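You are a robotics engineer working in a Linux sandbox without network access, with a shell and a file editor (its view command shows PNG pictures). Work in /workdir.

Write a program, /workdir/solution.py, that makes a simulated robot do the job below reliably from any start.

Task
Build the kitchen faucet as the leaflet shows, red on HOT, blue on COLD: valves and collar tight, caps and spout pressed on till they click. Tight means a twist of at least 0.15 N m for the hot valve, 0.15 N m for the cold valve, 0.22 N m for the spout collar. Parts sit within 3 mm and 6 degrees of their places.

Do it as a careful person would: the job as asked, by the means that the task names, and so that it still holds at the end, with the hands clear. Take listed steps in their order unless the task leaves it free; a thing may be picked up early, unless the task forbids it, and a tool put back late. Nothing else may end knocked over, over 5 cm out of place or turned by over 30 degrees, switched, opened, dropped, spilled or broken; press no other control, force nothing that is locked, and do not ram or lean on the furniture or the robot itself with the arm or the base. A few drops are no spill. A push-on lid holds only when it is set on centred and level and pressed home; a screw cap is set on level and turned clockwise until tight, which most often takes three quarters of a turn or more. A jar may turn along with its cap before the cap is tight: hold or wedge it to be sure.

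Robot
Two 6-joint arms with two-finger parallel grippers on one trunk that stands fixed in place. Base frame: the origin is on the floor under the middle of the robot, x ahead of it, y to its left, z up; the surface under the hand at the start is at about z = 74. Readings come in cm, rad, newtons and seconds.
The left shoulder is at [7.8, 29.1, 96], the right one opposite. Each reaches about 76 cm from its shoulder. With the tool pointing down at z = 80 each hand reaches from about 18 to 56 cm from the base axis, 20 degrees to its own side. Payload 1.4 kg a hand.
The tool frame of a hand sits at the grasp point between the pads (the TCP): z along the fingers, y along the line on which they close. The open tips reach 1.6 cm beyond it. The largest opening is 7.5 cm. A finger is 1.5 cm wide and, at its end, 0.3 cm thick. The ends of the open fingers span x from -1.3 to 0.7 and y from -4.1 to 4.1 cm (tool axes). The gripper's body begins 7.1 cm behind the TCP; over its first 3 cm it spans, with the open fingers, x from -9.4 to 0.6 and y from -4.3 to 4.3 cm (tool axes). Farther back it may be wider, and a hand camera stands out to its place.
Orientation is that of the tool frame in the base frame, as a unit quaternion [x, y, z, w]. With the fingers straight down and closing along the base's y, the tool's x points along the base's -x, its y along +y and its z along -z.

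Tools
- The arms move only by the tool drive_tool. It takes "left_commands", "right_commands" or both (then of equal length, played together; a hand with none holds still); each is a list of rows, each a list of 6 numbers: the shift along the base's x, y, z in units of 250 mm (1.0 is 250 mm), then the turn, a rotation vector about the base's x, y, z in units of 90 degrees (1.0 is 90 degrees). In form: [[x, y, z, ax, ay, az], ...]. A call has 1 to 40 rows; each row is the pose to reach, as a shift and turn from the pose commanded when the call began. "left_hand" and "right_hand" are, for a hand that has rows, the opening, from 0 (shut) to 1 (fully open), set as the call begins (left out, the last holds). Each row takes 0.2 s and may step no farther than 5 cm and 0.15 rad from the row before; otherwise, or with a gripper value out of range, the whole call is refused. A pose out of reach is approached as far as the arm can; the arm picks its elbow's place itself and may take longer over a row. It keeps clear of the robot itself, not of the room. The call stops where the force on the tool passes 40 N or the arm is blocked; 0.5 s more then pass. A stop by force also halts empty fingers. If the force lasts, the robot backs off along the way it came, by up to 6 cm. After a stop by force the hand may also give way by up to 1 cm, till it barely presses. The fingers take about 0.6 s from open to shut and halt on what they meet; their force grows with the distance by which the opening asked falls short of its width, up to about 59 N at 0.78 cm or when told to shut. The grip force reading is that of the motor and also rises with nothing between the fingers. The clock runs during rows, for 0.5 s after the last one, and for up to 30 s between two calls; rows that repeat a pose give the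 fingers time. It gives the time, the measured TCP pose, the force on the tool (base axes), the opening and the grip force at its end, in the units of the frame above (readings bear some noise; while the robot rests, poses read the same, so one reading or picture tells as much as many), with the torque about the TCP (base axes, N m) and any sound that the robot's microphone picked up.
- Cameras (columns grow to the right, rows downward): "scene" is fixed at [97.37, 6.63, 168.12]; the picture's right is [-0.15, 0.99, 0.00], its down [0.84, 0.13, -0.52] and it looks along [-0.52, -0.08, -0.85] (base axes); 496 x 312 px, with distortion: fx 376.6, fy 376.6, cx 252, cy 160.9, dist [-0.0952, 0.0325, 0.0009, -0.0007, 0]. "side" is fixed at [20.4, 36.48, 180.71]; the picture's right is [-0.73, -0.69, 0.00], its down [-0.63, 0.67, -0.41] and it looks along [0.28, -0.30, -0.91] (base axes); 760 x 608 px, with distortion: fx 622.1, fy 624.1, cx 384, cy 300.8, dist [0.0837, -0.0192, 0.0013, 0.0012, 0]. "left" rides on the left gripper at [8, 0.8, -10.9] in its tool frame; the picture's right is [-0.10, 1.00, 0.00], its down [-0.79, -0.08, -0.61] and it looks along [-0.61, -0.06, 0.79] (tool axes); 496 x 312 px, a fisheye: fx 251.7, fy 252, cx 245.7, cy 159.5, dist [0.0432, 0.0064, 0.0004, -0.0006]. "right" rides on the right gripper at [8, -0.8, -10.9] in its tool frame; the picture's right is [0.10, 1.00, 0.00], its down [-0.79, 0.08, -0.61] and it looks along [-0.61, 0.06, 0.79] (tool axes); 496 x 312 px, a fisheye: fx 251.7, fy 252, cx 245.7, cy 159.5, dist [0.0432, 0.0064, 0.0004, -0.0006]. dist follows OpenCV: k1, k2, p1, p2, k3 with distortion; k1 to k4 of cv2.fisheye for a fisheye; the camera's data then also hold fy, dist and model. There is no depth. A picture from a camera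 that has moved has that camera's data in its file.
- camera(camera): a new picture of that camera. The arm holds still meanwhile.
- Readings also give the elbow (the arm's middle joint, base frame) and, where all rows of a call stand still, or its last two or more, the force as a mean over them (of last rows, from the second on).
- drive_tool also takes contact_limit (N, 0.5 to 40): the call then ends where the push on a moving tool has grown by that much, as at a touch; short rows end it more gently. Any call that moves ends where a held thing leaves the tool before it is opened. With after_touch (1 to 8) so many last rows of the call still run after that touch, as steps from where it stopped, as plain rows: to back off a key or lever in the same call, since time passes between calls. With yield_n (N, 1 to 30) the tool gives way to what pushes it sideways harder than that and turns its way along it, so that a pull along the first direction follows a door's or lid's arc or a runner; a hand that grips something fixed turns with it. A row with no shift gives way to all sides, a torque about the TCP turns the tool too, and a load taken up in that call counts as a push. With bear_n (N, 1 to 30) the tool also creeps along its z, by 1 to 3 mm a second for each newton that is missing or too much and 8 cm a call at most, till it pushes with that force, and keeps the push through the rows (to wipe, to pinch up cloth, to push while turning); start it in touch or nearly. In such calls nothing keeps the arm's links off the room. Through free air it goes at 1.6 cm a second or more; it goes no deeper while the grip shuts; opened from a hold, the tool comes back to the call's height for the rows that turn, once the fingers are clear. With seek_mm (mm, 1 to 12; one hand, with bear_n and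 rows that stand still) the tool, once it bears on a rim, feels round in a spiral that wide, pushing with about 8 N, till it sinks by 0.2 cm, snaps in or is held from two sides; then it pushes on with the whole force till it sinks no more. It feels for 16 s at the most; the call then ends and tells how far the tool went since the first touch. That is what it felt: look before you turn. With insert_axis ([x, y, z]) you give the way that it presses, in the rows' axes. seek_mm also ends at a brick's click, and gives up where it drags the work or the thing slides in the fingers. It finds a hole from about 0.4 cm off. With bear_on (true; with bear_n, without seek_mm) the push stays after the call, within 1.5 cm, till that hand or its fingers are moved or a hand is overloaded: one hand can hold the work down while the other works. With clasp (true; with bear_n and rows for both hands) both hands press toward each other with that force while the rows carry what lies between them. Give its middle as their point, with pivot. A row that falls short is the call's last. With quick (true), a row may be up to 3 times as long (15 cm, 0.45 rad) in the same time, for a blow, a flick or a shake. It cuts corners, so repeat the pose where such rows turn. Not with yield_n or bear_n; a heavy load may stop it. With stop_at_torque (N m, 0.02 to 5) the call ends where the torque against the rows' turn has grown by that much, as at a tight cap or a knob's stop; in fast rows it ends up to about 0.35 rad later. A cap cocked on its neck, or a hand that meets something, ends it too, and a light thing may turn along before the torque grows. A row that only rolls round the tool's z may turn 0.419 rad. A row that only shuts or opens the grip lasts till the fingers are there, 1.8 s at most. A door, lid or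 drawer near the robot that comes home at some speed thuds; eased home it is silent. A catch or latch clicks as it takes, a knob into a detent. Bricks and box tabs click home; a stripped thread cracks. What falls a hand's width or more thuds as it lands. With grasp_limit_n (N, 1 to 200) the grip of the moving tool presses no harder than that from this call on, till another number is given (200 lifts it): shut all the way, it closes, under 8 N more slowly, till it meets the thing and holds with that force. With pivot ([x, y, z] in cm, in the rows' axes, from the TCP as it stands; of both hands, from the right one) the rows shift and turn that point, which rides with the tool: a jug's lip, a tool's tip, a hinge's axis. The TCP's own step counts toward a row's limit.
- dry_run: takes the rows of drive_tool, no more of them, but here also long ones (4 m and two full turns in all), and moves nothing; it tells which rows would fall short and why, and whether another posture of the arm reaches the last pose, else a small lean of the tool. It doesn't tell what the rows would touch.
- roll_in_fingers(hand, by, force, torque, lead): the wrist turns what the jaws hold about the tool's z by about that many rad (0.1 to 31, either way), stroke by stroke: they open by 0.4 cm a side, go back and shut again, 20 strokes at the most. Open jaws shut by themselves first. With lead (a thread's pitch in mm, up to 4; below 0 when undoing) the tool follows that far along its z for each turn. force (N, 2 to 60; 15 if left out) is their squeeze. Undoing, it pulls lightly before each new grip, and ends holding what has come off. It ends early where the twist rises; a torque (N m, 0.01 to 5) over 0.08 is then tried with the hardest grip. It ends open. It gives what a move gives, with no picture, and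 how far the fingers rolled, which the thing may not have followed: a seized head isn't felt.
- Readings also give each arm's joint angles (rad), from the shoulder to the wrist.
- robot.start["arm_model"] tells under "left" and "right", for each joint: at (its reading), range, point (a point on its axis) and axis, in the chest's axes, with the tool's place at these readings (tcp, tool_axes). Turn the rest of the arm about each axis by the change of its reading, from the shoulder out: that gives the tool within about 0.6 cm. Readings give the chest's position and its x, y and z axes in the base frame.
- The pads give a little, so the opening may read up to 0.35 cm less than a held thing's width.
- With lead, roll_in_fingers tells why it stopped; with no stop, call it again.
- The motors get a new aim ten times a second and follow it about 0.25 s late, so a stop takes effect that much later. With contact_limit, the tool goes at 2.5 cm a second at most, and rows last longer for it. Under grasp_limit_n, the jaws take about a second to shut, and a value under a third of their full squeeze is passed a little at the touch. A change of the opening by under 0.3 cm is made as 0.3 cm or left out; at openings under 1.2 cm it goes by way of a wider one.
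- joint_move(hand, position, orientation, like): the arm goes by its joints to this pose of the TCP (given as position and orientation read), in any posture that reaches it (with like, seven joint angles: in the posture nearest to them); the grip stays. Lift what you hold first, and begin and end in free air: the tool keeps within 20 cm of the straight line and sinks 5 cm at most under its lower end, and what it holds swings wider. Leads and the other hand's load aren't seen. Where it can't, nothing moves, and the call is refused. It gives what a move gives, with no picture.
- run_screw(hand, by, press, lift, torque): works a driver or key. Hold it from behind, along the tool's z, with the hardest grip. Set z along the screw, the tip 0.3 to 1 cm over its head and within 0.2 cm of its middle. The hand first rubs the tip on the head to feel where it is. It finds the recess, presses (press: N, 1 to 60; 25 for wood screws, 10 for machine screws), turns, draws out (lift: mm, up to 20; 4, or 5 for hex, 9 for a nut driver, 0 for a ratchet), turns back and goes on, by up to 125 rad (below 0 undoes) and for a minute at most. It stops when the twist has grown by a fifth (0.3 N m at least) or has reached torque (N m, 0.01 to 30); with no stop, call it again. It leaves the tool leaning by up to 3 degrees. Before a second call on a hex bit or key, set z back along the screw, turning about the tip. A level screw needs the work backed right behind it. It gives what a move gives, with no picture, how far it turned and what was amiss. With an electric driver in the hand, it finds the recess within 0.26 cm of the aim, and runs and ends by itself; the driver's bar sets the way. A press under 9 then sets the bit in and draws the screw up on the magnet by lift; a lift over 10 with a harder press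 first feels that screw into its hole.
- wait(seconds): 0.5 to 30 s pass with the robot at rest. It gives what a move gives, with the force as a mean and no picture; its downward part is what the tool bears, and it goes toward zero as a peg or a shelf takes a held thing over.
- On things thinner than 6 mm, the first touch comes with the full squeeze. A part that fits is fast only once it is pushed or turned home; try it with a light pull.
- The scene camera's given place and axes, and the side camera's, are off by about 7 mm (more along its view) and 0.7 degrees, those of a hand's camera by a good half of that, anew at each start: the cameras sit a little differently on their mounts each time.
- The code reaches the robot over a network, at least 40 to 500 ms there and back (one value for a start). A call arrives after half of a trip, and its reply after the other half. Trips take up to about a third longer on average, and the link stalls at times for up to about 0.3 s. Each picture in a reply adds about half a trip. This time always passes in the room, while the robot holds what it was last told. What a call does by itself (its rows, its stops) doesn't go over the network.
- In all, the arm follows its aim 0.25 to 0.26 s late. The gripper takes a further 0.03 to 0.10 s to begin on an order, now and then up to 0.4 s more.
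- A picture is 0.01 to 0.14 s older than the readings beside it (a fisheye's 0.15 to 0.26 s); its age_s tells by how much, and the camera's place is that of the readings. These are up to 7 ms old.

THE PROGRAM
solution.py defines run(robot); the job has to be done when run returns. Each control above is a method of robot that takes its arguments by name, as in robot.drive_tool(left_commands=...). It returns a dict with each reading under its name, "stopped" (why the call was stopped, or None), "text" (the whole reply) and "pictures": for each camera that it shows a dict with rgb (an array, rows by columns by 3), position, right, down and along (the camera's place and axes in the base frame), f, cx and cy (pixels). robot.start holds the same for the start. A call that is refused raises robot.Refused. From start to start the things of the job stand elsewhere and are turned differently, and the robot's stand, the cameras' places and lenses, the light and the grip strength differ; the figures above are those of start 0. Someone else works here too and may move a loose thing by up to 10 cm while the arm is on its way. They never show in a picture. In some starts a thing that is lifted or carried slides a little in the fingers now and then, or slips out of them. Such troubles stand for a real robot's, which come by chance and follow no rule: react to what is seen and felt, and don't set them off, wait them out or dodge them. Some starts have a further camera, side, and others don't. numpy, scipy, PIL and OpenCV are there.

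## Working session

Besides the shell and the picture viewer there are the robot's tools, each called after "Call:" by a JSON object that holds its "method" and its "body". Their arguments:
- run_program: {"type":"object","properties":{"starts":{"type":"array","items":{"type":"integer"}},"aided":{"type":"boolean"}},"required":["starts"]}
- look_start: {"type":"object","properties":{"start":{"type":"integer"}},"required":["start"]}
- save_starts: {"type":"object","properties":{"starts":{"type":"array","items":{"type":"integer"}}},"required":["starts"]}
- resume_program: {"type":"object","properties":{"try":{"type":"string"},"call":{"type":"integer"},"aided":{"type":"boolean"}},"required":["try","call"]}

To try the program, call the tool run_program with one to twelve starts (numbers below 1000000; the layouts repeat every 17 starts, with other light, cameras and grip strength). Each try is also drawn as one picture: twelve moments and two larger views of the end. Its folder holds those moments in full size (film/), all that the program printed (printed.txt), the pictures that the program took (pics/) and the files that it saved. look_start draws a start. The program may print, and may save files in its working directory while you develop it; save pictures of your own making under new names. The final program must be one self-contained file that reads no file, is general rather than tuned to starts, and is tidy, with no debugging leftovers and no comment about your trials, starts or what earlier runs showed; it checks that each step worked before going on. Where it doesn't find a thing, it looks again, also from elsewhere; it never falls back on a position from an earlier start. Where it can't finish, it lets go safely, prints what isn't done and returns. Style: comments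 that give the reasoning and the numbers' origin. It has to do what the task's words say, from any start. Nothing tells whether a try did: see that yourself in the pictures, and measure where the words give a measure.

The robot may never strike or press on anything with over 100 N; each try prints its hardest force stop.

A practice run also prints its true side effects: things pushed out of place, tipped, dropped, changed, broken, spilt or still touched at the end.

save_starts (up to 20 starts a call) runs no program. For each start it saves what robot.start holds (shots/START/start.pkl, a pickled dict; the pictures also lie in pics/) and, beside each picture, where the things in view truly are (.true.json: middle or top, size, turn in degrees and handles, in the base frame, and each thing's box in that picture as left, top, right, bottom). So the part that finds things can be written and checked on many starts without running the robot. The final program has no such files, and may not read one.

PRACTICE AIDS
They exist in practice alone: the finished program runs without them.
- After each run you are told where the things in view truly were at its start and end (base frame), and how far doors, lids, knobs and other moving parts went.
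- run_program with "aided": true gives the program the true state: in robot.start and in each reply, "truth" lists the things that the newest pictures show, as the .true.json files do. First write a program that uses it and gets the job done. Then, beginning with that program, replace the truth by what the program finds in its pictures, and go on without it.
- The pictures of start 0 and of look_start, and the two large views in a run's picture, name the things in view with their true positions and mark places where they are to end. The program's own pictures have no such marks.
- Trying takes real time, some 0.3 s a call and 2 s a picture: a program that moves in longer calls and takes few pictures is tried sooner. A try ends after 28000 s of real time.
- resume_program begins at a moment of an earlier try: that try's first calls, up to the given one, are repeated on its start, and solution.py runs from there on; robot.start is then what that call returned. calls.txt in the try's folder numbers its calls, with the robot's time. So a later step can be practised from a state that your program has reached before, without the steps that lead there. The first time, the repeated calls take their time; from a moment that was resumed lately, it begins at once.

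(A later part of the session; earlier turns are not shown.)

```bash
cd /workdir && cat src/50_faucet.py src/55_parts.py src/60_scene.py
```

```text
# ------------------------------------------------------------------ the faucet's base

# Sizes (cm) were measured in pictures. The faucet's frame lies on the floor under its middle,
# with x pointing away from the robot, so heights in it are those of the base frame.
BLOCK_TOP, DECK_TOP, SEAT_TOP, POST_TOP = 77.05, 78.4, 80.3, 80.6
SEAT_Y = 10.15
BLOCK = Prism([(5, 15), (-5, 15), (-5, -15), (5, -15)], 74.35, BLOCK_TOP, WOOD)
DECK = block(np.eye(4), 3.0, 13.0, BLOCK_TOP, DECK_TOP)
SEAT = [(1.56, DECK_TOP, BRASS), (1.61, SEAT_TOP, BRASS), (1.04, SEAT_TOP, BORE), (1.04, DECK_TOP)]
POST = [(0.89, DECK_TOP, BRASS), (0.89, POST_TOP - 0.17, BRASS), (0.72, POST_TOP, BRASS), (0.58, POST_TOP, BORE), (0, POST_TOP)]
PIPES = [Lathe(SEAT, shift(y=SEAT_Y)), Lathe(SEAT, shift(y=-SEAT_Y)), Lathe(POST)]
# Seen from above: a frame of wood round the pale deck, two brass seats, and the table round it.
FAUCET_PATTERN = np.concatenate([
    patch(4.75, 14.75, 77.0, WOOD, 1.0, hole=(3.25, 13.25)), patch(2.0, 7.5, 78.5, PALE, 0.5),
    patch(2.0, 7.5, 78.5, WOOD, -0.5), patch(8.0, 18.0, 77.0, WOOD, -0.7, hole=(6.5, 16.5))]
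    + [patch(1.25, 1.25, 80.0, BRASS, 0.4, at=(0, y)) for y in (SEAT_Y, -SEAT_Y)])
FAUCET = Shape([BLOCK, DECK] + PIPES, (0, 0, DECK_TOP), 22.0)


def spot_faucet(pictures):
    """Where each picture, taken as its camera's place was read, shows the faucet: (picture, pose).

    The cameras are off by some centimetres each, so the pictures first vote for a region."""
    yaws = np.radians(np.arange(-24, 25, 3))
    views = [Overview([picture], (10, -50), (85, 50), cell=0.5) for picture in pictures]
    scores = np.array([[view.match(FAUCET_PATTERN, yaw) for yaw in yaws] for view in views])
    votes = sum(cv2.dilate(np.maximum(score, 0) ** 2, np.ones((15, 15))) for score in scores.max(1))
    votes = cv2.GaussianBlur(votes, (0, 0), 4)
    grid = views[0].grid
    near = np.linalg.norm(grid - grid.reshape(-1, 2)[votes.argmax()], axis=-1) < 6
    found = []
    for picture, score in zip(pictures, scores * near):
        k, i, j = np.unravel_index(score.argmax(), score.shape)
        if score[k, i, j] > 0.7:
            found.append((picture, shift(*grid[i, j]) @ spin(Z, yaws[k])))
    return found


def find_fingertips(arm, pictures):
    """Where the camera sees the middle between the open fingertips, in its own frame."""
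    blend = copy.copy(pictures[0])
    blend.rgb = np.median([picture.rgb for picture in pictures], axis=0)   # a calm background
    blend.plain, blend.own_hand = np.full_like(blend.plain, 255), []
    hand = Thing(Shape([Fingers(FULL_OPENING)], (0, 0, 0), 7.0), blend.tool)
    fit = Fit(hand, blend, blend.pose @ shift(z=11.0), spread_of((0.25, 0.25, 0.45), 0.008))
    if fit.support > 0.6:
        arm.fingertips = carry(inverse(blend.pose) @ fit.pose, [0, 0, TIP])


def calibrate(faucet):
    """Find the arms' set-up errors, and where the faucet stands, so that all its fits agree."""
    fits, middle = faucet.fits, shift(*faucet.shape.middle)
    arms = list(dict.fromkeys(fit.picture.arm for fit in fits))
    by_arm = [np.array([fit.picture.arm is arm for fit in fits]) for arm in arms]
    tools = np.array([fit.picture.read_tool for fit in fits])
    seen = np.array([inverse(fit.picture.pose) @ fit.pose @ middle for fit in fits])
    scale = np.linalg.inv(np.linalg.cholesky([fit.doubt for fit in fits]))

    def stand(values):
        return faucet.pose @ shift(*values[-3:-1]) @ spin(Z, values[-1])

    def misfits(values):
        found, expected = np.zeros_like(seen), stand(values) @ middle
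        for arm, mine, errors in zip(arms, by_arm, values[:-3].reshape(len(arms), -1)):
            arm.errors = errors * ERROR_SPREAD
            found[mine] = arm.to_true(tools[mine]) @ arm.mount @ seen[mine]
        return np.einsum("nij,nj->ni", scale, np.c_[place_of(found) - place_of(expected), rotvec_between(expected, found)])

    def residuals(values):
        rows = (misfits(values) * weights).ravel()
        tips = [(carry(arm.mount, arm.fingertips) - [0, 0, TIP]) / 0.03 for arm in arms if arm.fingertips is not None]
        return np.concatenate([rows, values[:-3], values[-3:] / 10] + tips)

    values = np.concatenate([arm.errors / ERROR_SPREAD for arm in arms] + [np.zeros(3)])
    weights = np.ones((len(fits), 1))
    for _ in range(4):      # a fit that went astray loses its say, round by round
        values = least_squares(residuals, values, ftol=1e-3).x
        misfit = (misfits(values) ** 2).mean(1, keepdims=True)
        weights = 1 / (1 + misfit / max(3.0, np.median(misfit)))
    faucet.pose = stand(values)
    return np.sqrt(misfit[:, 0])


# ------------------------------------------------------------------ the loose parts

# A part's frame has its origin in the middle of its foot and its z upward, as it is built in.
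# Its shape (cm) was measured in close pictures.

def lying(height, tilt=math.pi / 2):
    """A part's pose at rest on level 0, its foot's middle at height, tilted toward x."""
    return shift(z=height) @ spin(Y, tilt)


def upside_down(length):
    return lying(length, math.pi)


PATTERN_HEIGHTS = np.array([0.25, 0.45, 1.1, 2.0, 3.0, 4.5])


class Kind(Shape):
    """One kind of part. It can rest standing or in the given poses, and looks the same after a
    turn by period about its axis. Edge fits of it usually find that share of its edges."""

    def __init__(self, name, pieces, rests, usual, period=0.0):
        self.name, self.usual, self.period = name, usual, period
        axis = np.arange(-14, 4, 0.2)
        points = np.stack(np.meshgrid(axis, axis[axis > -4], np.arange(0.1, 18, 0.2)), -1).reshape(-1, 3)
        self.body = points[np.any([piece.contains(points) for piece in pieces], axis=0)]
        middle = (self.body.min(0) + self.body.max(0)) / 2
        super().__init__(pieces, middle, np.linalg.norm(self.body - middle, axis=1).max())
        self.rests = [shift(*-carry(rest, self.middle)[:2]) @ rest for rest in [np.eye(4)] + rests]

    def pattern(self, rest):
        """Pattern rows for the part at rest: its colours inside of it, and not in a rim round it."""
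        axis = np.arange(-round(self.size + 1.5), round(self.size + 1.5) + 0.1, CELL)
        heights = PATTERN_HEIGHTS[PATTERN_HEIGHTS < carry(rest, self.body)[:, 2].max()]
        grid = np.stack(np.meshgrid(axis, axis, heights, indexing="ij"), -1)
        local, material = carry(inverse(rest), grid), np.full(grid.shape[:3], -1)
        for piece in self.pieces:
            inside = piece.contains(local)
            material[inside] = piece.material_at(local[inside])
        away = ndimage.distance_transform_edt((material < 0).all(-1), CELL)
        rim = grid[(away > 0.4) & (away < 1.3)].reshape(-1, 3)
        material[material == MIRROR] = -1 if abs(rest[2, 2]) > 0.9 else PALE
        materials, counts = np.unique(material[(material >= 0) & (material != BORE)], return_counts=True)
        rows = []
        for each, share in zip(materials, np.sqrt(counts) / np.sqrt(counts).sum()):
            mine = grid[material == each]
            for points, weight in ((mine, share), (rim[np.isin(rim[:, 2], mine[:, 2])], -share)):
                rows.append(np.c_[points, np.tile([each, weight / len(points)], (len(points), 1))])
        return np.concatenate(rows)

    def yaws(self, rest):
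        """The turns about the vertical that make a difference in this rest."""
        upright = abs(rest[2, 2]) > 0.99
        return np.arange(0, max(self.period if upright else 2 * math.pi, 0.1) - 0.01, math.radians(15))


def all_of(material, corners):
    return [(r, z, material) for r, z in corners]


def valve(name, colour):
    corners = np.arange(6) * math.pi / 3 + math.pi / 6
    return Kind(name, [
        Lathe(all_of(BRASS, [(0, 0), (0.82, 0), (0.82, 0.77)])),
        Prism(1.5 * np.c_[np.cos(corners), np.sin(corners)], 0.77, 2.32, BRASS),
        Lathe([(0.97, 2.32, BRASS), (0.97, 2.7, colour)] + all_of(BRASS, [
            (0.97, 3.4), (0.82, 3.7), (0.35, 3.7), (0.35, 6.7), (0, 6.7)]))], [lying(1.3)], 0.5, math.pi / 3)


def cap(name, colour, usual):
    outline = all_of(colour, [(0, 0), (0.97, 0), (0.97, 1.17), (0, 1.5)])
    return Kind(name, [Lathe(outline)], [lying(0.97)], usual)


WASHER = Kind("washer", [Lathe(all_of(BLACK, [(0, 0), (0.92, 0)]) + all_of(BRASS, [
    (0.92, 0.38), (0.92, 0.52), (0.27, 0.52), (0.27, 2.8), (0, 2.8)]))], [lying(1.03, math.radians(106))], 0.55)
HOT_VALVE, COLD_VALVE = valve("hot valve", RED), valve("cold valve", BLUE)
SHROUD = Kind("shroud", [Lathe(all_of(MIRROR, [(1.9, 0), (2.1, 0)]) + all_of(PALE, [
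    (2.1, 3.78), (1.52, 4.68), (1.2, 5.2), (0.42, 5.2), (0.42, 4.9)]))],
    [lying(2.1), upside_down(5.2)], 0.43)
BALL = [(0.38, 2.06), (0.62, 2.38), (0.62, 2.78), (0.3, 3.0), (0, 3.0)]
BAR = all_of(PALE, [(r, -z) for r, z in BALL[::-1]] + BALL)
HANDLE = Kind("handle", [Lathe(all_of(PALE, [(0.44, 0.3), (0.44, 0), (1.18, 0), (1.18, 1.6), (0.44, 1.6), (0.44, 1.3)]))]
              + [Lathe(BAR, shift(z=0.8) @ spin(axis, math.pi / 2)) for axis in (X, Y)], [], 0.38, math.pi / 2)
HOT_CAP, COLD_CAP = cap("hot cap", RED, 0.75), cap("cold cap", BLUE, 0.52)
SEAL = Kind("seal", [Lathe(all_of(BLACK, [(1.07, 0.25), (1.07, 0), (1.7, 0), (1.7, 0.5), (1.07, 0.5), (1.07, 0.25)]))], [], 0.6)
COLLAR = Kind("collar", [Lathe([(0.95, 1.0, BORE)] + all_of(PALE, [
    (0.95, 0), (1.6, 0), (1.7, 0.07), (1.7, 1.58), (1.62, 1.65), (1.62, 2.53), (1.62, 4.65), (1.47, 4.8)])
    + [(0.85, 4.8, BORE), (0.85, 3.8)])], [lying(1.7), upside_down(4.8)], 0.38)
ARC_HEIGHT, ARC_RADIUS = 10.7, 5.5
SPOUT = Kind("spout", [
    Lathe([(0, 0, BRASS), (0.75, 0, BRASS), (0.75, 0.4, BLACK), (0.75, 0.9, BRASS)] + all_of(PALE, [
        (0.75, 2.2), (1.1, 2.2), (1.1, 3.0), (0.9, 3.0), (0.9, ARC_HEIGHT)])),
    Bend((-ARC_RADIUS, 0, ARC_HEIGHT), ARC_RADIUS, 0.9),
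    Lathe(all_of(PALE, [(0, 8.7), (1.1, 8.7), (1.1, 10.2), (0.9, 10.2), (0.9, ARC_HEIGHT)]), shift(-2 * ARC_RADIUS))],
    [shift(z=1.0) @ spin(X, side * math.pi / 2) for side in (-1, 1)], 0.4, 2 * math.pi)
PARTS = [WASHER, WASHER, HOT_VALVE, COLD_VALVE, SHROUD, SHROUD, HANDLE, HANDLE, HOT_CAP, COLD_CAP, SEAL, COLLAR, SPOUT]


# ------------------------------------------------------------------ the scene

# The faucet is screwed to the table, so the table's edges, the walls at its left and back and
# the counter at its right are measured from it.
TABLE_TOP = block(shift(7.0), 34.5, 48.5, 70.0, TABLE)
SURROUNDINGS = [block(shift(y=69.5), 80, 20, 0, 200), block(shift(63.0), 20, 80, 0, 200),
                block(shift(y=-77.0), 80, 20, 0, 92)]
FAUCET_STEPS = [block(np.eye(4), 5, 15, TABLE, BLOCK_TOP), DECK]
FAUCET_PIPES = [drum(pipe.pose, pipe.corners[1, 0], DECK_TOP, pipe.corners[:, 1].max()) for pipe in PIPES]
FAUCET_BRACKETS = block(np.eye(4), 1.3, 17.6, TABLE, 75.0)
BOARD_TOP = 75.0
SOCKET = shift(6.4, -3.0)
SPOUT_BOARD = [block(np.eye(4), 10, 7.5, TABLE, BOARD_TOP), drum(SOCKET, 1.5, BOARD_TOP, 77.2),
               block(shift(-5.8, 4.3), 2.3, 1.5, BOARD_TOP, 75.6)]
VALVE_BOARD = [block(np.eye(4), 4, 7, TABLE, BOARD_TOP)] + [drum(shift(y=y), 0.3, BOARD_TOP, 76.4) for y in (-3.5, 3.5)]
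# The leaflet is an A3 sheet that leans back from its lower edge.
LEAFLET_LEAN = math.radians(27)
LEAFLET = Solid(shift(z=TABLE) @ spin(Y, LEAFLET_LEAN) @ shift(4.0, 0, 14.85), (4.0, 21.0, 14.85))
UNDER_LEAFLET = block(shift(15.0), 15, 21, 0, 1)
LEAFLET_PATTERN = np.concatenate(
    [patch(0, 20.5, TABLE + up, TOP, -0.25, at=(up * math.tan(LEAFLET_LEAN) + 0.3, 0)) for up in (0.5, 2.0, 4.0, 8.0)]
    + [patch(0.75, 20.5, TABLE, TOP, 0.7, at=(-1.25, 0))]
    + [patch(0.5, 0.75, TABLE + 0.5, TOP, 0.15, at=(0.5, y)) for y in (-22.25, 22.25)])


def over(solids, places, margin=0.0):
    """Which places (x, y) lie over or under one of the solids, or within margin of that."""
    points = np.concatenate([places[..., :2], 0 * places[..., :1]], -1)
    result = np.zeros(places.shape[:-1], bool)
    for solid in solids:
        result |= Solid(solid.pose, (*solid.half[:2], 1000), solid.is_round).gap(points) < margin
    return result


def board_pattern(board):
    half_x, half_y = board[0].half[:2]
    return np.r_[patch(half_x - 0.25, half_y - 0.25, BOARD_TOP, WOOD, 1.0),
                 patch(half_x + 1.5, half_y + 1.5, BOARD_TOP, WOOD, -0.8, hole=(half_x + 0.4, half_y + 0.4))]


def band_colour(valve):
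    """How red (above 0) or blue (below 0) the pictures of its fits show a valve's band."""
    total = 0
    for fit in valve.fits:
        facing = heading(carry(inverse(fit.pose), place_of(fit.picture.pose))) + np.linspace(-0.9, 0.9, 7)
        band = [(0.97 * math.cos(angle), 0.97 * math.sin(angle), z) for angle in facing for z in (2.85, 3.05, 3.25)]
        total = total + np.sort(sample(fit.picture.materials, fit.picture.project(carry(fit.pose, band))), 0)[-10:].mean(0)
    return (total[RED] - total[BLUE]) / len(valve.fits)


class Scene:
    """Where the faucet, the boards, the leaflet and the parts are."""

    def __init__(self, faucet_pose):
        self.faucet, self.hot_is_left = Thing(FAUCET, faucet_pose), True
        self.spout_board = self.valve_board = self.leaflet = None
        self.loose, self.built = [], []

    def find_hot_side(self, pictures):
        """A red band round its foot marks the HOT seat, a blue one the COLD."""
        ring = np.array([(1.65 * math.cos(angle), 1.65 * math.sin(angle), z)
                         for angle in np.arange(0, 6.2, 0.3) for z in (78.5, 78.7, 78.9)])
        redness = 0
        for picture, side in itertools.product(pictures, (1, -1)):
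            shares = sample(picture.materials, picture.project(carry(self.faucet.pose @ shift(y=side * SEAT_Y), ring))).sum(0)
            redness += side * (shares[RED] - shares[BLUE])
        self.hot_is_left = redness >= 0

    def front(self):
        """The faucet's frame, turned so that HOT is toward y and the spout toward -x."""
        return self.faucet.pose @ spin(Z, 0.0 if self.hot_is_left else math.pi)

    def whole(self):
        """The faucet with the parts that are built in."""
        parts = [Thing(part.shape, inverse(self.faucet.pose) @ part.pose) for part in self.built]
        return Thing(Shape(FAUCET.pieces + parts, FAUCET.middle, FAUCET.size), self.faucet.pose)

    def missing(self):
        """The kinds of the parts that are neither built in nor known to be somewhere."""
        return list((Counter(PARTS) - Counter(part.shape for part in self.loose + self.built)).elements())

    def take_note(self, found):
        self.loose += found

    def rested(self, part):
        """The part put level on its ground, unless it leans on something."""
        return part

    def on_faucet(self, solids):
        return placed(self.faucet.pose, solids)

    def fixtures(self):
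        return (self.on_faucet(FAUCET_STEPS + FAUCET_PIPES + [FAUCET_BRACKETS] + SURROUNDINGS) + placed(self.leaflet, [LEAFLET])
                + placed(self.spout_board, SPOUT_BOARD) + placed(self.valve_board, VALVE_BOARD))

    def hiding(self):
        """The larger things that a part may be hidden behind."""
        return (self.on_faucet(FAUCET_STEPS + FAUCET_PIPES) + placed(self.leaflet, [LEAFLET])
                + placed(self.spout_board, SPOUT_BOARD[1:2]) + [PLATFORM] + self.built)

    def trust(self, eye, points):
        """Hidden points tell nothing; those seen against anything but the table or a board, little."""
        ground = eye + (points - eye) * ((eye[2] - TABLE) / (eye[2] - points[:, 2:]))
        calm = over(self.on_faucet([TABLE_TOP]), ground, -0.5) & ~hidden(eye, ground, self.hiding())
        trust = np.ones(len(points))
        trust[~calm] = 0.15 * ~hidden(eye, points[~calm], self.hiding())
        return trust

    def ground(self, places):
        """The height of what a part would rest on at these places."""
        height = np.full(places.shape[:-1], TABLE)
        for solid in (placed(self.spout_board, SPOUT_BOARD[:1]) + placed(self.valve_board, VALVE_BOARD[:1])
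                      + self.on_faucet(FAUCET_STEPS)):
            height[over([solid], places)] = solid.pose[2, 3] + solid.half[2]
        return height

    def table_span(self):
        return carry(self.faucet.pose, [(-29, -50, 0), (32, 50, 0)])[:, :2]

    def find_fixtures(self, pictures):
        """Find the boards and the leaflet. Their patterns score about 0.85 where they are."""
        view = Overview(pictures, *self.table_span(), trust=lambda eye, points: ~hidden(eye, points, self.on_faucet(FAUCET_STEPS)))
        free = over(self.on_faucet([TABLE_TOP]), view.grid, -3) & ~over(self.on_faucet(FAUCET_STEPS), view.grid, 3)
        yaws = np.radians(np.arange(-90, 90, 3))
        self.spout_board = view.best(board_pattern(SPOUT_BOARD), yaws, free, 0.55)
        free &= ~over(placed(self.spout_board, SPOUT_BOARD), view.grid, 3)
        self.valve_board = view.best(board_pattern(VALVE_BOARD), yaws, free, 0.5)
        free &= over(self.on_faucet([block(shift(26.0), 20, 50, 0, 1)]), view.grid)
        self.leaflet = view.best(LEAFLET_PATTERN, yaws / 2, free, 0.6)

    def guesses(self, pictures, kinds, span, most):
        """Parts at rest in the places whose colours suit each kind best."""
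        view = Overview(pictures, *span, ground=self.ground, trust=self.trust)
        odds = (over(self.on_faucet([TABLE_TOP]), view.grid, 0.5) & ~over(self.on_faucet(FAUCET_PIPES), view.grid, 0.5)
                & ~over(placed(self.leaflet, [UNDER_LEAFLET]), view.grid)
                ) * np.where(over(self.on_faucet([DECK, FAUCET_BRACKETS]), view.grid, 1.0), 0.5, 1.0)
        guesses = []
        for kind in dict.fromkeys(kinds):
            for rest in kind.rests:
                pattern, yaws = kind.pattern(rest), kind.yaws(rest)
                scores = np.array([view.match(pattern, yaw) for yaw in yaws]) * odds
                best = scores.max(0)
                peaks = np.argwhere((best == ndimage.maximum_filter(best, 17)) & (best > 0.08))
                for i, j in sorted(peaks.tolist(), key=lambda peak: -best[tuple(peak)])[:most]:
                    place = shift(*view.grid[i, j], view.ground[i, j]) @ spin(Z, yaws[scores[:, i, j].argmax()])
                    guesses.append(Thing(kind, place @ rest))
                    if kind is COLLAR and abs(rest[2, 2]) < 0.5:      # only its edges tell end from end
                        guesses.append(Thing(kind, place @ spin(Z, math.pi) @ rest))
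        if SPOUT in kinds and self.spout_board is not None:     # its chrome hardly shows, but its socket is known
            guesses += [Thing(SPOUT, self.spout_board @ spin(Z, yaw) @ raised(SOCKET, BOARD_TOP)) for yaw in (0, math.pi)]
        return guesses

    def examined(self, guess, pictures):
        """The guess as the three pictures that show it best make it out, with a rating of about
        1 if it is right and under 0.6 if it is wrong."""
        kind, hiding = guess.shape, self.hiding()
        points = carry(guess.pose, kind.body[::len(kind.body) // 40])
        worth = [(sample(p.free, p.project(points)) * ~hidden(place_of(p.pose), points, hiding)).mean() ** 2
                 / distance(place_of(p.pose), guess.middle) for p in pictures]
        pictures = [pictures[k] for k in np.argsort(worth)[::-1][:3] if worth[k] > 0.4 * max(worth)]
        shifts, turns = (0.6, 0.6, 0.15), (0.03, 0.03, 0.15)
        first = guess.fit(pictures[0], shifts, turns, hiding) if pictures else None
        if first is None or first.support < 0.45 * kind.usual:
            return guess
        part = guess.located(pictures, spread_of(shifts, turns), hiding)
        if np.ptp(self.ground(points)) > 0 and part.support > 0.3 * kind.usual:      # it may lean on a step
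            leaning = part.located(pictures, spread_of(0.4, 0.2), hiding)
            part = leaning if leaning.support > 1.05 * part.support else part
        part.rating = part.support / kind.usual
        if kind in (HOT_VALVE, COLD_VALVE) and part.fits:
            part.rating *= ramp(band_colour(part) * (1 if kind is HOT_VALVE else -1), -0.05, 0.08)
        return part

    def find_parts(self, pictures, kinds, span, most=6):
        """The best rated parts, as many of each kind as kinds names, no two in one place."""
        parts = [self.examined(guess, pictures) for guess in self.guesses(pictures, kinds, span, most)]
        wanted, found = list(kinds), []
        for part in sorted(parts, key=lambda part: -part.rating):
            if part.rating > 0.55 and part.shape in wanted and not any(
                    overlap(part, other) for other in found + self.loose + self.built):
                wanted.remove(part.shape)
                found.append(part)
        return found


def overlap(one, two):
    """Whether two parts would fill the same room."""
    return any(b.contains(carry(a.pose, a.shape.body[::7])).mean() > 0.08 for a, b in ((one, two), (two, one))) \
        or distance(one.middle, two.middle) < 1.2
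```

```bash
cd /workdir && cat src/65_grips.py src/70_crew.py
```

```text
# ------------------------------------------------------------------ ways to hold the parts

PAD = np.array([0.05, 0.0, 0.7])     # the point between the pads that is brought onto a part
TILT_STEP = math.radians(7.5)
TILTS = TILT_STEP * np.arange(-24, 24)


class Grip:
    """A place on a part for the pads, which close along its y on that width. Only a grip that
    builds is steady enough to put the part in; the others serve to move it on the table."""

    def __init__(self, place, width, cost=0.0, builds=True):
        self.place, self.width, self.cost, self.builds = place, width, cost, builds
        self.opening = min(width + 2.0, FULL_OPENING)
        self.tools = place @ pointing(0, TILTS) @ shift(*-PAD)


class Handling:
    """A kind's outline as an obstacle, its grips, and how many turns of it are alike to the hand."""

    def __init__(self, kind, grips, alike=24, solids=None):
        radii, heights = np.hypot(*kind.body[:, :2].T), kind.body[:, 2]
        self.kind, self.grips = kind, grips
        self.solids = solids or [drum(np.eye(4), radii.max() + 0.1, 0, heights.max() + 0.1)]
        self.spins = spin(Z, np.arange(alike) * 2 * math.pi / alike)
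        self.points = kind.body[np.unique(np.round(kind.body / 0.5), axis=0, return_index=True)[1]]
        # Let go at under half the lean at which it would topple, a standing part rocks back.
        self.lean = min(0.45 * math.atan2(radii[heights < 0.2].max(), heights.mean()), 3 * TILT_STEP)
        # A tilt is barred where the shut hand would meet a thicker piece of the part first.
        self.barred = {grip: np.array([Fingers(grip.width + 0.3, tool).contains(self.points).any()
                                       for tool in grip.tools]) for grip in grips}

    def clear_way(self, tool):
        """How far a hand at this pose, in the part's frame, has to draw back to be clear of the part."""
        x, y, z = carry(inverse(tool), self.points).T
        return np.clip(TIP + 2.0 - z[(np.abs(y) < 4.5) & (x > -6) & (x < 2)].min(), 4.0, 9.0)


def end_to_end(length, cost):
    return Grip(shift(z=length / 2) @ spin(X, math.pi / 2), length, cost, builds=False)


def on_arc(angle, turn):
    """A grip on the spout's arc, angle from its top toward the outlet. The farther it is from
    the foot, the more the push that seats the spout twists it in the fingers."""
    lever = ARC_RADIUS * (1 + math.sin(angle))
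    return Grip(shift(-lever, 0, ARC_HEIGHT + ARC_RADIUS * math.cos(angle)) @ spin(Z, turn), 1.8, (lever / 9) ** 2)


def valve_handling(kind):
    return Handling(kind, [Grip(shift(z=5.1), 0.7), Grip(shift(z=1.55), 2.9, 0.7, builds=False), end_to_end(6.7, 2.5)],
                    solids=[drum(np.eye(4), 1.5, 0, 3.7), drum(np.eye(4), 0.7, 3.7, 6.7)])


HANDLING = {each.kind: each for each in [
    Handling(WASHER, [Grip(shift(z=2.0), 0.54), Grip(shift(z=0.5), 1.84, 1.0, builds=False)]),
    valve_handling(HOT_VALVE), valve_handling(COLD_VALVE),
    Handling(SHROUD, [Grip(shift(z=2.3), 4.2)]),
    Handling(HANDLE, [Grip(shift(z=0.8), 6.0), Grip(shift(z=0.8) @ spin(Z, math.pi / 4), 4.9, 1.5, builds=False)], alike=4),
    Handling(HOT_CAP, [Grip(shift(z=1.05), 1.94)]), Handling(COLD_CAP, [Grip(shift(z=1.05), 1.94)]),
    Handling(SEAL, [Grip(shift(z=0.5), 3.4)]),
    Handling(COLLAR, [Grip(shift(z=3.3), 3.3), end_to_end(4.8, 1.5)]),
    Handling(SPOUT, [on_arc(angle, 0) for angle in (-0.6, -0.15, 0.35, 0.8)] + [on_arc(-0.6, math.pi)]
             + [Grip(shift(z=6.5) @ spin(Z, turn), 1.8, 1.5) for turn in (-math.pi / 2, math.pi / 2)], alike=1,
             solids=[drum(np.eye(4), 1.1, 0, 13), block(shift(-ARC_RADIUS), 6.4, 0.9, 13, 17.1),
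                     drum(shift(-2 * ARC_RADIUS), 1.1, 8.7, 13)])]}


def solids_of(things):
    return [solid for thing in things for solid in placed(thing.pose, HANDLING[thing.shape].solids)]


def upright(pose):
    return abs(pose[2, 2]) > 0.8


# ------------------------------------------------------------------ choosing a way

class Move:
    """A part's way from one place to the next: the tool's poses where it takes it and lets go,
    and the pose in which it then rests, which is None if that is its place in the faucet."""

    def __init__(self, cost=np.inf, arm=None, grip=None, pick=None, put=None, rest=None):
        self.cost, self.arm, self.grip, self.pick, self.put, self.rest = cost, arm, grip, pick, put, rest


class Planner:
    """Finds the next move that brings a part nearer to its goal.

    Where no grip suits both its place and the goal, the part is set down on the way: standing
    if that can be done, else lying but better turned. solids[arm] is what an arm must keep
    clear of, and shunned are tool poses at which something went wrong before."""

    RESTAGING = 1.5      # the cost of setting a part down and taking it anew

    def __init__(self, kind, scene, solids, shunned):
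        self.kind, self.handling, self.scene, self.solids, self.shunned = kind, HANDLING[kind], scene, solids, shunned
        self.ways = [(arm, grip) for arm in solids for grip in self.handling.grips]

    def reaches(self, arm, grip, pose, wanted, askews=(0.0,), lift=3.0, on_ground=True):
        """For each wanted tilt of the grip: the least cost of having the hand on a part at this
        pose, and the tool's pose for it. A lying part may be taken askew; it swivels as the fingers shut."""
        tools = pose @ self.handling.spins[:, None] @ grip.tools
        pads = carry(tools, [PAD])[..., 0, :]
        askew = np.reshape(askews, (-1, 1, 1))
        tools = shift(*np.moveaxis(pads, -1, 0)) @ spin(Z, askew) @ shift(*np.moveaxis(-pads, -1, 0)) @ tools
        costs = 3 * askew ** 2 + 4 * tools[..., 2, 1] ** 2
        able = wanted & (tools[..., 2, 2] < -0.35) & (np.abs(tools[..., 2, 1]) < 0.6)
        able[able] = arm.room(tools[able]) > 0.04
        some = tools[able]
        if on_ground:       # the fingertips stay 2 mm over it, so the pads may have to go higher on the part
            tips = carry(some, hand_shape(arm.side, grip.opening)[0][:, :3])
            rise = np.maximum((self.scene.ground(tips) + 0.2 - tips[..., 2]).max(-1, initial=0), 0)
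            tools[able] = some = raised(some, rise)
            costs[able] += np.where(rise < 0.8, 3 * rise ** 2, np.inf)
        way = np.array([some, backed(some, 2.5), backed(some, 5.0), raised(some, lift)])
        costs[able] += np.array([1, 0.5, 0.3, 0.3]) @ strain(arm, way, grip.opening, self.solids[arm])
        for bad in self.shunned:
            costs[able] += 3 * np.exp(-(angle_between(bad, some) / 0.4) ** 2 - ((place_of(some) - place_of(bad)) ** 2).sum(1) / 9)
        if len(askews) > 1:
            able &= costs < 12
            local = inverse(tools[able]) @ pose
            able[able] = ~np.any([Fingers(grip.opening - 0.4, shift(z=-back)).contains(carry(local, self.handling.points)).any(-1)
                                  for back in (0, 1.5, 3)], axis=0)
        costs = np.where(able, costs, np.inf).reshape(-1, len(TILTS))
        best = costs.argmin(0), np.arange(len(TILTS))
        return costs[best], tools.reshape(-1, len(TILTS), 4, 4)[best]

    def builds(self, goal, lift):
        """For each arm, grip and tilt, the move's end that puts the part in at the goal."""
        ends = {}
        for arm, grip in self.ways:
            costs, tools = self.reaches(arm, grip, goal, ~self.handling.barred[grip] & grip.builds, lift=lift, on_ground=False)
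            # With the fingers nearly upright the push goes straight through the grip.
            ends[arm, grip] = [Move(cost + 2 * (tilt - 0.15) ** 2, put=tool) for cost, tilt, tool in zip(costs, TILTS, tools)]
        return ends

    def best(self, pose, ends, askews=(0.0,)):
        """The cheapest move that begins with the part at this pose and has one of these ends."""
        moves = [Move()]
        for arm, grip in self.ways:
            onward = np.array([end.cost for end in ends[arm, grip]])
            costs, tools = self.reaches(arm, grip, pose, np.isfinite(onward), askews)
            k = np.argmin(costs + onward)
            end = ends[arm, grip][k]
            moves.append(Move(costs[k] + onward[k] + grip.cost, arm, grip, tools[k], end.put, end.rest))
        return min(moves, key=lambda move: move.cost)

    def widened(self, ends, rests):
        """The ends, bettered by those that leave the part at one of the rests for a further move."""
        wider = {way: list(moves) for way, moves in ends.items()}
        for rest in rests:
            onward = self.best(rest, ends).cost + self.RESTAGING
            most = int((self.handling.lean if upright(rest) else 3 * TILT_STEP) / TILT_STEP + 0.1)
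            for arm, grip in self.ways if onward < 20 else []:
                free = ~self.handling.barred[grip]
                costs, tools = self.reaches(arm, grip, rest, free)
                # Held at a neighbouring tilt, the part is let go leaning and drops into its rest.
                for k, lean in itertools.product(np.flatnonzero(costs < 20), range(-most, most + 1)):
                    held, cost = (k + lean) % len(TILTS), onward + costs[k] + 0.4 * lean ** 2
                    if free[held] and cost < wider[arm, grip][held].cost:
                        wider[arm, grip][held] = Move(cost, put=tools[k], rest=rest)
        return wider

    def plan(self, pose, goal, lift, spots):
        askews = (0.0,) if upright(pose) else np.radians([0, 15, -15, 30, -30])
        standing = [shift(*spot) for spot in spots if self.kind is not SPOUT]
        lying = [shift(*spot) @ spin(Z, yaw) @ rest for spot in spots[:4] for yaw in np.arange(8) * math.pi / 4
                 for rest in self.kind.rests if not upright(rest)]
        ends = self.builds(goal, lift)
        for rests, good_enough in (([], 2.5), (standing, 7.0), (lying, np.inf)):
            ends = self.widened(ends, rests)
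            move = self.best(pose, ends, askews)
            if move.cost < good_enough:
                break
        return move


def free_spots(scene, solids, count=9):
    """Places on the table, well apart, that have room round them and are handy for an arm or both."""
    places = carry(scene.faucet.pose, [(x, y, TABLE) for x in np.arange(-22, 20, 1.5) for y in np.arange(-42, 43, 1.5)])
    room = np.min([solid.gap(places + 1.0 * UP) for solid in solids], axis=0)
    spans = np.linalg.norm(places[:, None, :2] - [arm_base(side)[:2] for side in SIDES.values()], axis=-1)
    worth = np.minimum(room, 8) - 0.15 * np.abs(spans.min(1) - 34) - 0.1 * np.maximum(spans.max(1) - 45, 0).clip(0, 15)
    worth[(room < 4) | (places[:, 0] < 22)] = -np.inf
    spots = []
    while len(spots) < count and worth.max() > -np.inf:
        spots.append(places[worth.argmax()])
        worth[np.linalg.norm(places - spots[-1], axis=1) < 7] = -np.inf
    return spots


# ------------------------------------------------------------------ moving and looking

class Setback(Exception):
    """Something didn't go as planned, and the step has to be taken up anew."""


def parked(arm):
    """A pose high at the arm's own side, out of the other arm's way."""
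    return shift(25.0, 33.0 * arm.side, 103.0) @ pointing(0, 0.15)


class Crew:
    """Both arms in the room: it moves them clear of everything known, and looks with their cameras."""

    def __init__(self, robot):
        self.rig = Rig(robot)
        self.arms = [Arm(self.rig, name) for name in SIDES]
        self.scene = None
        self.unseen = []         # room to stay out of until it has been looked at

    def other(self, arm):
        return self.arms[arm is self.arms[0]]

    def things(self):
        """Everything that stands on the table or beside it."""
        if self.scene is None:
            return self.unseen + TRUNK
        return self.unseen + TRUNK + self.scene.fixtures() + solids_of(self.scene.loose + self.scene.built)

    def solids(self, arm, other_parked=False):
        other = self.other(arm)
        table = block(np.eye(4), 200, 200, 0, TABLE)
        held = [] if other.held is None else solids_of([other.holding()])
        return self.things() + [table] + held + arm_solids(other.side, parked(other) if other_parked else other.pose)

    def insist(self, arrived):
        if not arrived:
            raise Setback(self.rig.readings["stopped"] or "a pose was out of reach")

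    def go(self, arm, goal, **how):
        load = None
        if arm.held is not None:
            points = carry(arm.held.pose, HANDLING[arm.held.shape].points[::3])
            load = np.c_[points, np.full(len(points), 0.3)]
        poses, lack = route(arm, arm.pose, goal, self.solids(arm), load)
        if lack > 2.0:
            raise Setback("no clear way was found")
        self.insist(arm.drive(poses, step=3.6, turn=0.14, **how))

    def park(self, arm):
        if distance(place_of(arm.pose), place_of(parked(arm))) > 5:
            self.go(arm, parked(arm))

    def look(self, arm):
        return Picture(arm, self.rig.call("camera", camera=arm.name)["pictures"][arm.name])

    def viewpoint_for(self, arm, points, slant, away, azimuth=0.0, unlike=(), hiding=(), solids=()):
        """The best tool pose to see these points from, and what speaks against it.

        slant, away and azimuth (counted from the arm's own direction to them) are wishes;
        the view should differ from those of the pictures in unlike."""
        target = np.mean(points, axis=0)
        turns, slants, aways = (v.ravel() for v in np.meshgrid(
            np.arange(-2.0, 2.01, 0.2), np.arange(0, 1.35, 0.11), away * np.array([0.85, 1, 1.25, 1.55])))
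        tools = viewpoint(arm, target, heading(target - arm_base(arm.side)) + turns, slants, aways[:, None])
        eyes = place_of(tools @ arm.mount)
        costs = (slants - slant) ** 2 + 0.25 * (turns - azimuth) ** 2 + 4 * np.log(aways / away) ** 2
        for picture in unlike:
            costs += 2 * np.exp(-((unit(eyes - target) - unit(place_of(picture.pose) - target)) ** 2).sum(1) / 0.6 ** 2)
        costs += strain(arm, tools, arm.opening, self.solids(arm) + list(solids), 3.0)
        hiding = list(hiding) + ([] if self.scene is None else self.scene.hiding())
        best = np.argsort(costs)[:150]
        costs[best] += [5 * hidden(eye, points, hiding).mean() for eye in eyes[best]]
        k = best[np.argmin(costs[best])]
        return tools[k], costs[k]

    def look_at(self, arm, points, slant, away, **wishes):
        """A picture of these points, or None if the arm finds no place to take it from."""
        tool, cost = self.viewpoint_for(arm, np.reshape(points, (-1, 3)), slant, away, **wishes)
        if cost > 12:
            return None
        self.go(arm, tool, **({} if arm.held else {"opening": FULL_OPENING}))
        return self.look(arm)

    def try_looks(self, arm, views):
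        """Pictures for a list of look_at's arguments, leaving out those that can't be had."""
        self.park(self.other(arm))
        pictures = []
        for points, slant, away, wishes in views:
            try:
                pictures.append(self.look_at(arm, points, slant, away, **wishes))
            except Setback:
                continue
        return [picture for picture in pictures if picture is not None]

    # -------------------------------------------------------------- the first survey

    def survey(self):
        """Find the faucet, calibrate the arms on it, and find the fixtures and the parts."""
        # Until they are found, the spout (18 cm tall) and the wall at the left may be anywhere.
        self.unseen = [block(shift(60.0), 42, 60, 0, 91), block(shift(y=66.0), 100, 20, 0, 200), block(shift(88.0), 20, 60, 0, 102)]
        pictures = []
        for away, slant in ((33, 0.0), (38, 0.4), (33, 0.8)):
            for arm in self.arms:
                places = [(24, 32), (42, 34), (60, 34), (62, 6), (44, 6), (25, 4)]
                mine = self.try_looks(arm, [((x, y * arm.side, TABLE), slant, away, {}) for x, y in places])
                find_fingertips(arm, mine)
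                pictures += mine
            spotted = spot_faucet(pictures)
            fits = [fit for fit in (Thing(FAUCET, pose).fit(picture, 0.7, 0.05) for picture, pose in spotted) if fit.support > 0.45]
            if len({fit.picture.arm for fit in fits}) == len(self.arms):
                break
        else:
            raise Setback("the faucet wasn't found")
        self.scene = Scene(spotted[0][1])
        self.scene.faucet.fits = fits
        calibrate(self.scene.faucet)
        self.refine(pictures, (0.5,))

        # Views from all round make each joint's error show. The small parts are under 7 cm tall.
        self.unseen = [block(self.scene.faucet.pose, 40, 50, 0, 81)] + (
            self.unseen[:1] if self.scene.spout_board is None else [block(self.scene.spout_board, 11, 9, 0, 93)])
        views = [(0, -1.2, 0.5, 27), (6, -0.6, 0.2, 24), (-6, 0, 0.8, 26), (8, 0, 0.3, 20),
                 (6, 0.6, 0.7, 22), (0, 1.2, 0.3, 26), (3, 0.9, 0.1, 22), (0, -0.3, 0.5, 21)]
        for arm in self.arms[::-1]:
            pictures += self.try_looks(arm, [(carry(self.scene.faucet.pose, (0, y * arm.side, 79)), slant, away,
                                              {"azimuth": azimuth * arm.side}) for y, azimuth, slant, away in views])
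        self.refine(pictures, (0.4, 0.25, 0.15))
        self.scene.find_hot_side(pictures)
        self.scene.loose = self.scene.find_parts(pictures, PARTS, self.scene.table_span())
        self.unseen = []
        return pictures

    def refine(self, pictures, leeways):
        """Calibrate on the faucet anew, with each of these leeways (cm) for its fits, and find the fixtures."""
        faucet = self.scene.faucet
        for leeway in leeways:
            for picture in pictures:
                picture.reckon()
            fits = [faucet.fit(picture, leeway, leeway / 18) for picture in pictures]
            faucet.fits = [fit for fit in fits if fit.support > 0.45 and fit.count > 80]
            calibrate(faucet)
        for picture in pictures:
            picture.reckon()
        self.scene.find_fixtures(pictures)

    # -------------------------------------------------------------- looking for parts

    def scan(self, places, pictures, away):
        """Add pictures until each of the places shows well in about two, or is found to be hidden."""
        def worth(picture):
            eye = place_of(picture.pose)
            seen = sample(picture.free, picture.project(places)) * self.scene.trust(eye, places)
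            return seen * np.minimum((away / np.linalg.norm(places - eye, axis=1)) ** 3, 1)

        need = 1.5 - sum(worth(picture) for picture in pictures) + np.zeros(len(places))
        near = np.exp(-((places[:, None] - places) ** 2).sum(-1) / 10 ** 2)
        for arm in sorted(self.arms, key=lambda arm: arm.pose[2, 3]):
            mine = places[:, 1] * arm.side >= 0
            while (need[mine] > 0.3).any():
                k = np.argmax(near @ np.maximum(need, 0) * (need > 0.3) * mine)
                earlier = [picture for picture in pictures if worth(picture)[k] > 0.3]
                for picture in self.try_looks(arm, [(places[k], 0.3, 0.85 * away, {"unlike": earlier})]):
                    pictures.append(picture)
                    need -= worth(picture)
                need -= 0.8 * near[k] ** 3

    def search(self, kinds, pictures, near=None, reach=14.0, away=30.0):
        """Look over the table, or only within reach of a place, for parts of these kinds."""
        places = carry(self.scene.faucet.pose, [(x, y, TABLE) for x in np.arange(-25, 24, 4.0) for y in np.arange(-46, 47, 4.0)])
        places[:, 2] = self.scene.ground(places) + 0.8
        wanted = ~over(placed(self.scene.leaflet, [UNDER_LEAFLET]), places)
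        span = self.scene.table_span()
        if near is not None:
            wanted &= np.linalg.norm(places[:, :2] - near[:2], axis=1) < reach
            span = near[:2] - reach - 4, near[:2] + reach + 4
        self.scan(places[wanted], pictures, away)
        found = self.scene.find_parts(pictures, kinds, span)
        self.scene.take_note(found)
        return found

    def inspect(self, part, arm):
        """The part as close pictures of this arm show it, or None if it isn't there any more."""
        self.park(self.other(arm))
        kind, pictures = part.shape, []
        points = carry(part.pose, HANDLING[kind].points[::len(HANDLING[kind].points) // 8])
        for azimuth in (-0.5, 0.5, 0.0):
            wishes = {"azimuth": azimuth * arm.side, "unlike": pictures}
            pictures += self.try_looks(arm, [(points, 1.0 if kind is SPOUT else 0.45, 17 + 1.3 * kind.size, wishes)])
            if len(pictures) > 1:
                span = part.middle[:2] - kind.size - 4, part.middle[:2] + kind.size + 4
                guesses = [Thing(kind, part.pose)] + self.scene.guesses(pictures, [kind], span, 2)
                seen = max((self.scene.examined(guess, pictures) for guess in guesses), key=lambda seen: seen.rating)
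                if seen.rating > 0.65:
                    return seen, pictures
        return None, pictures
```

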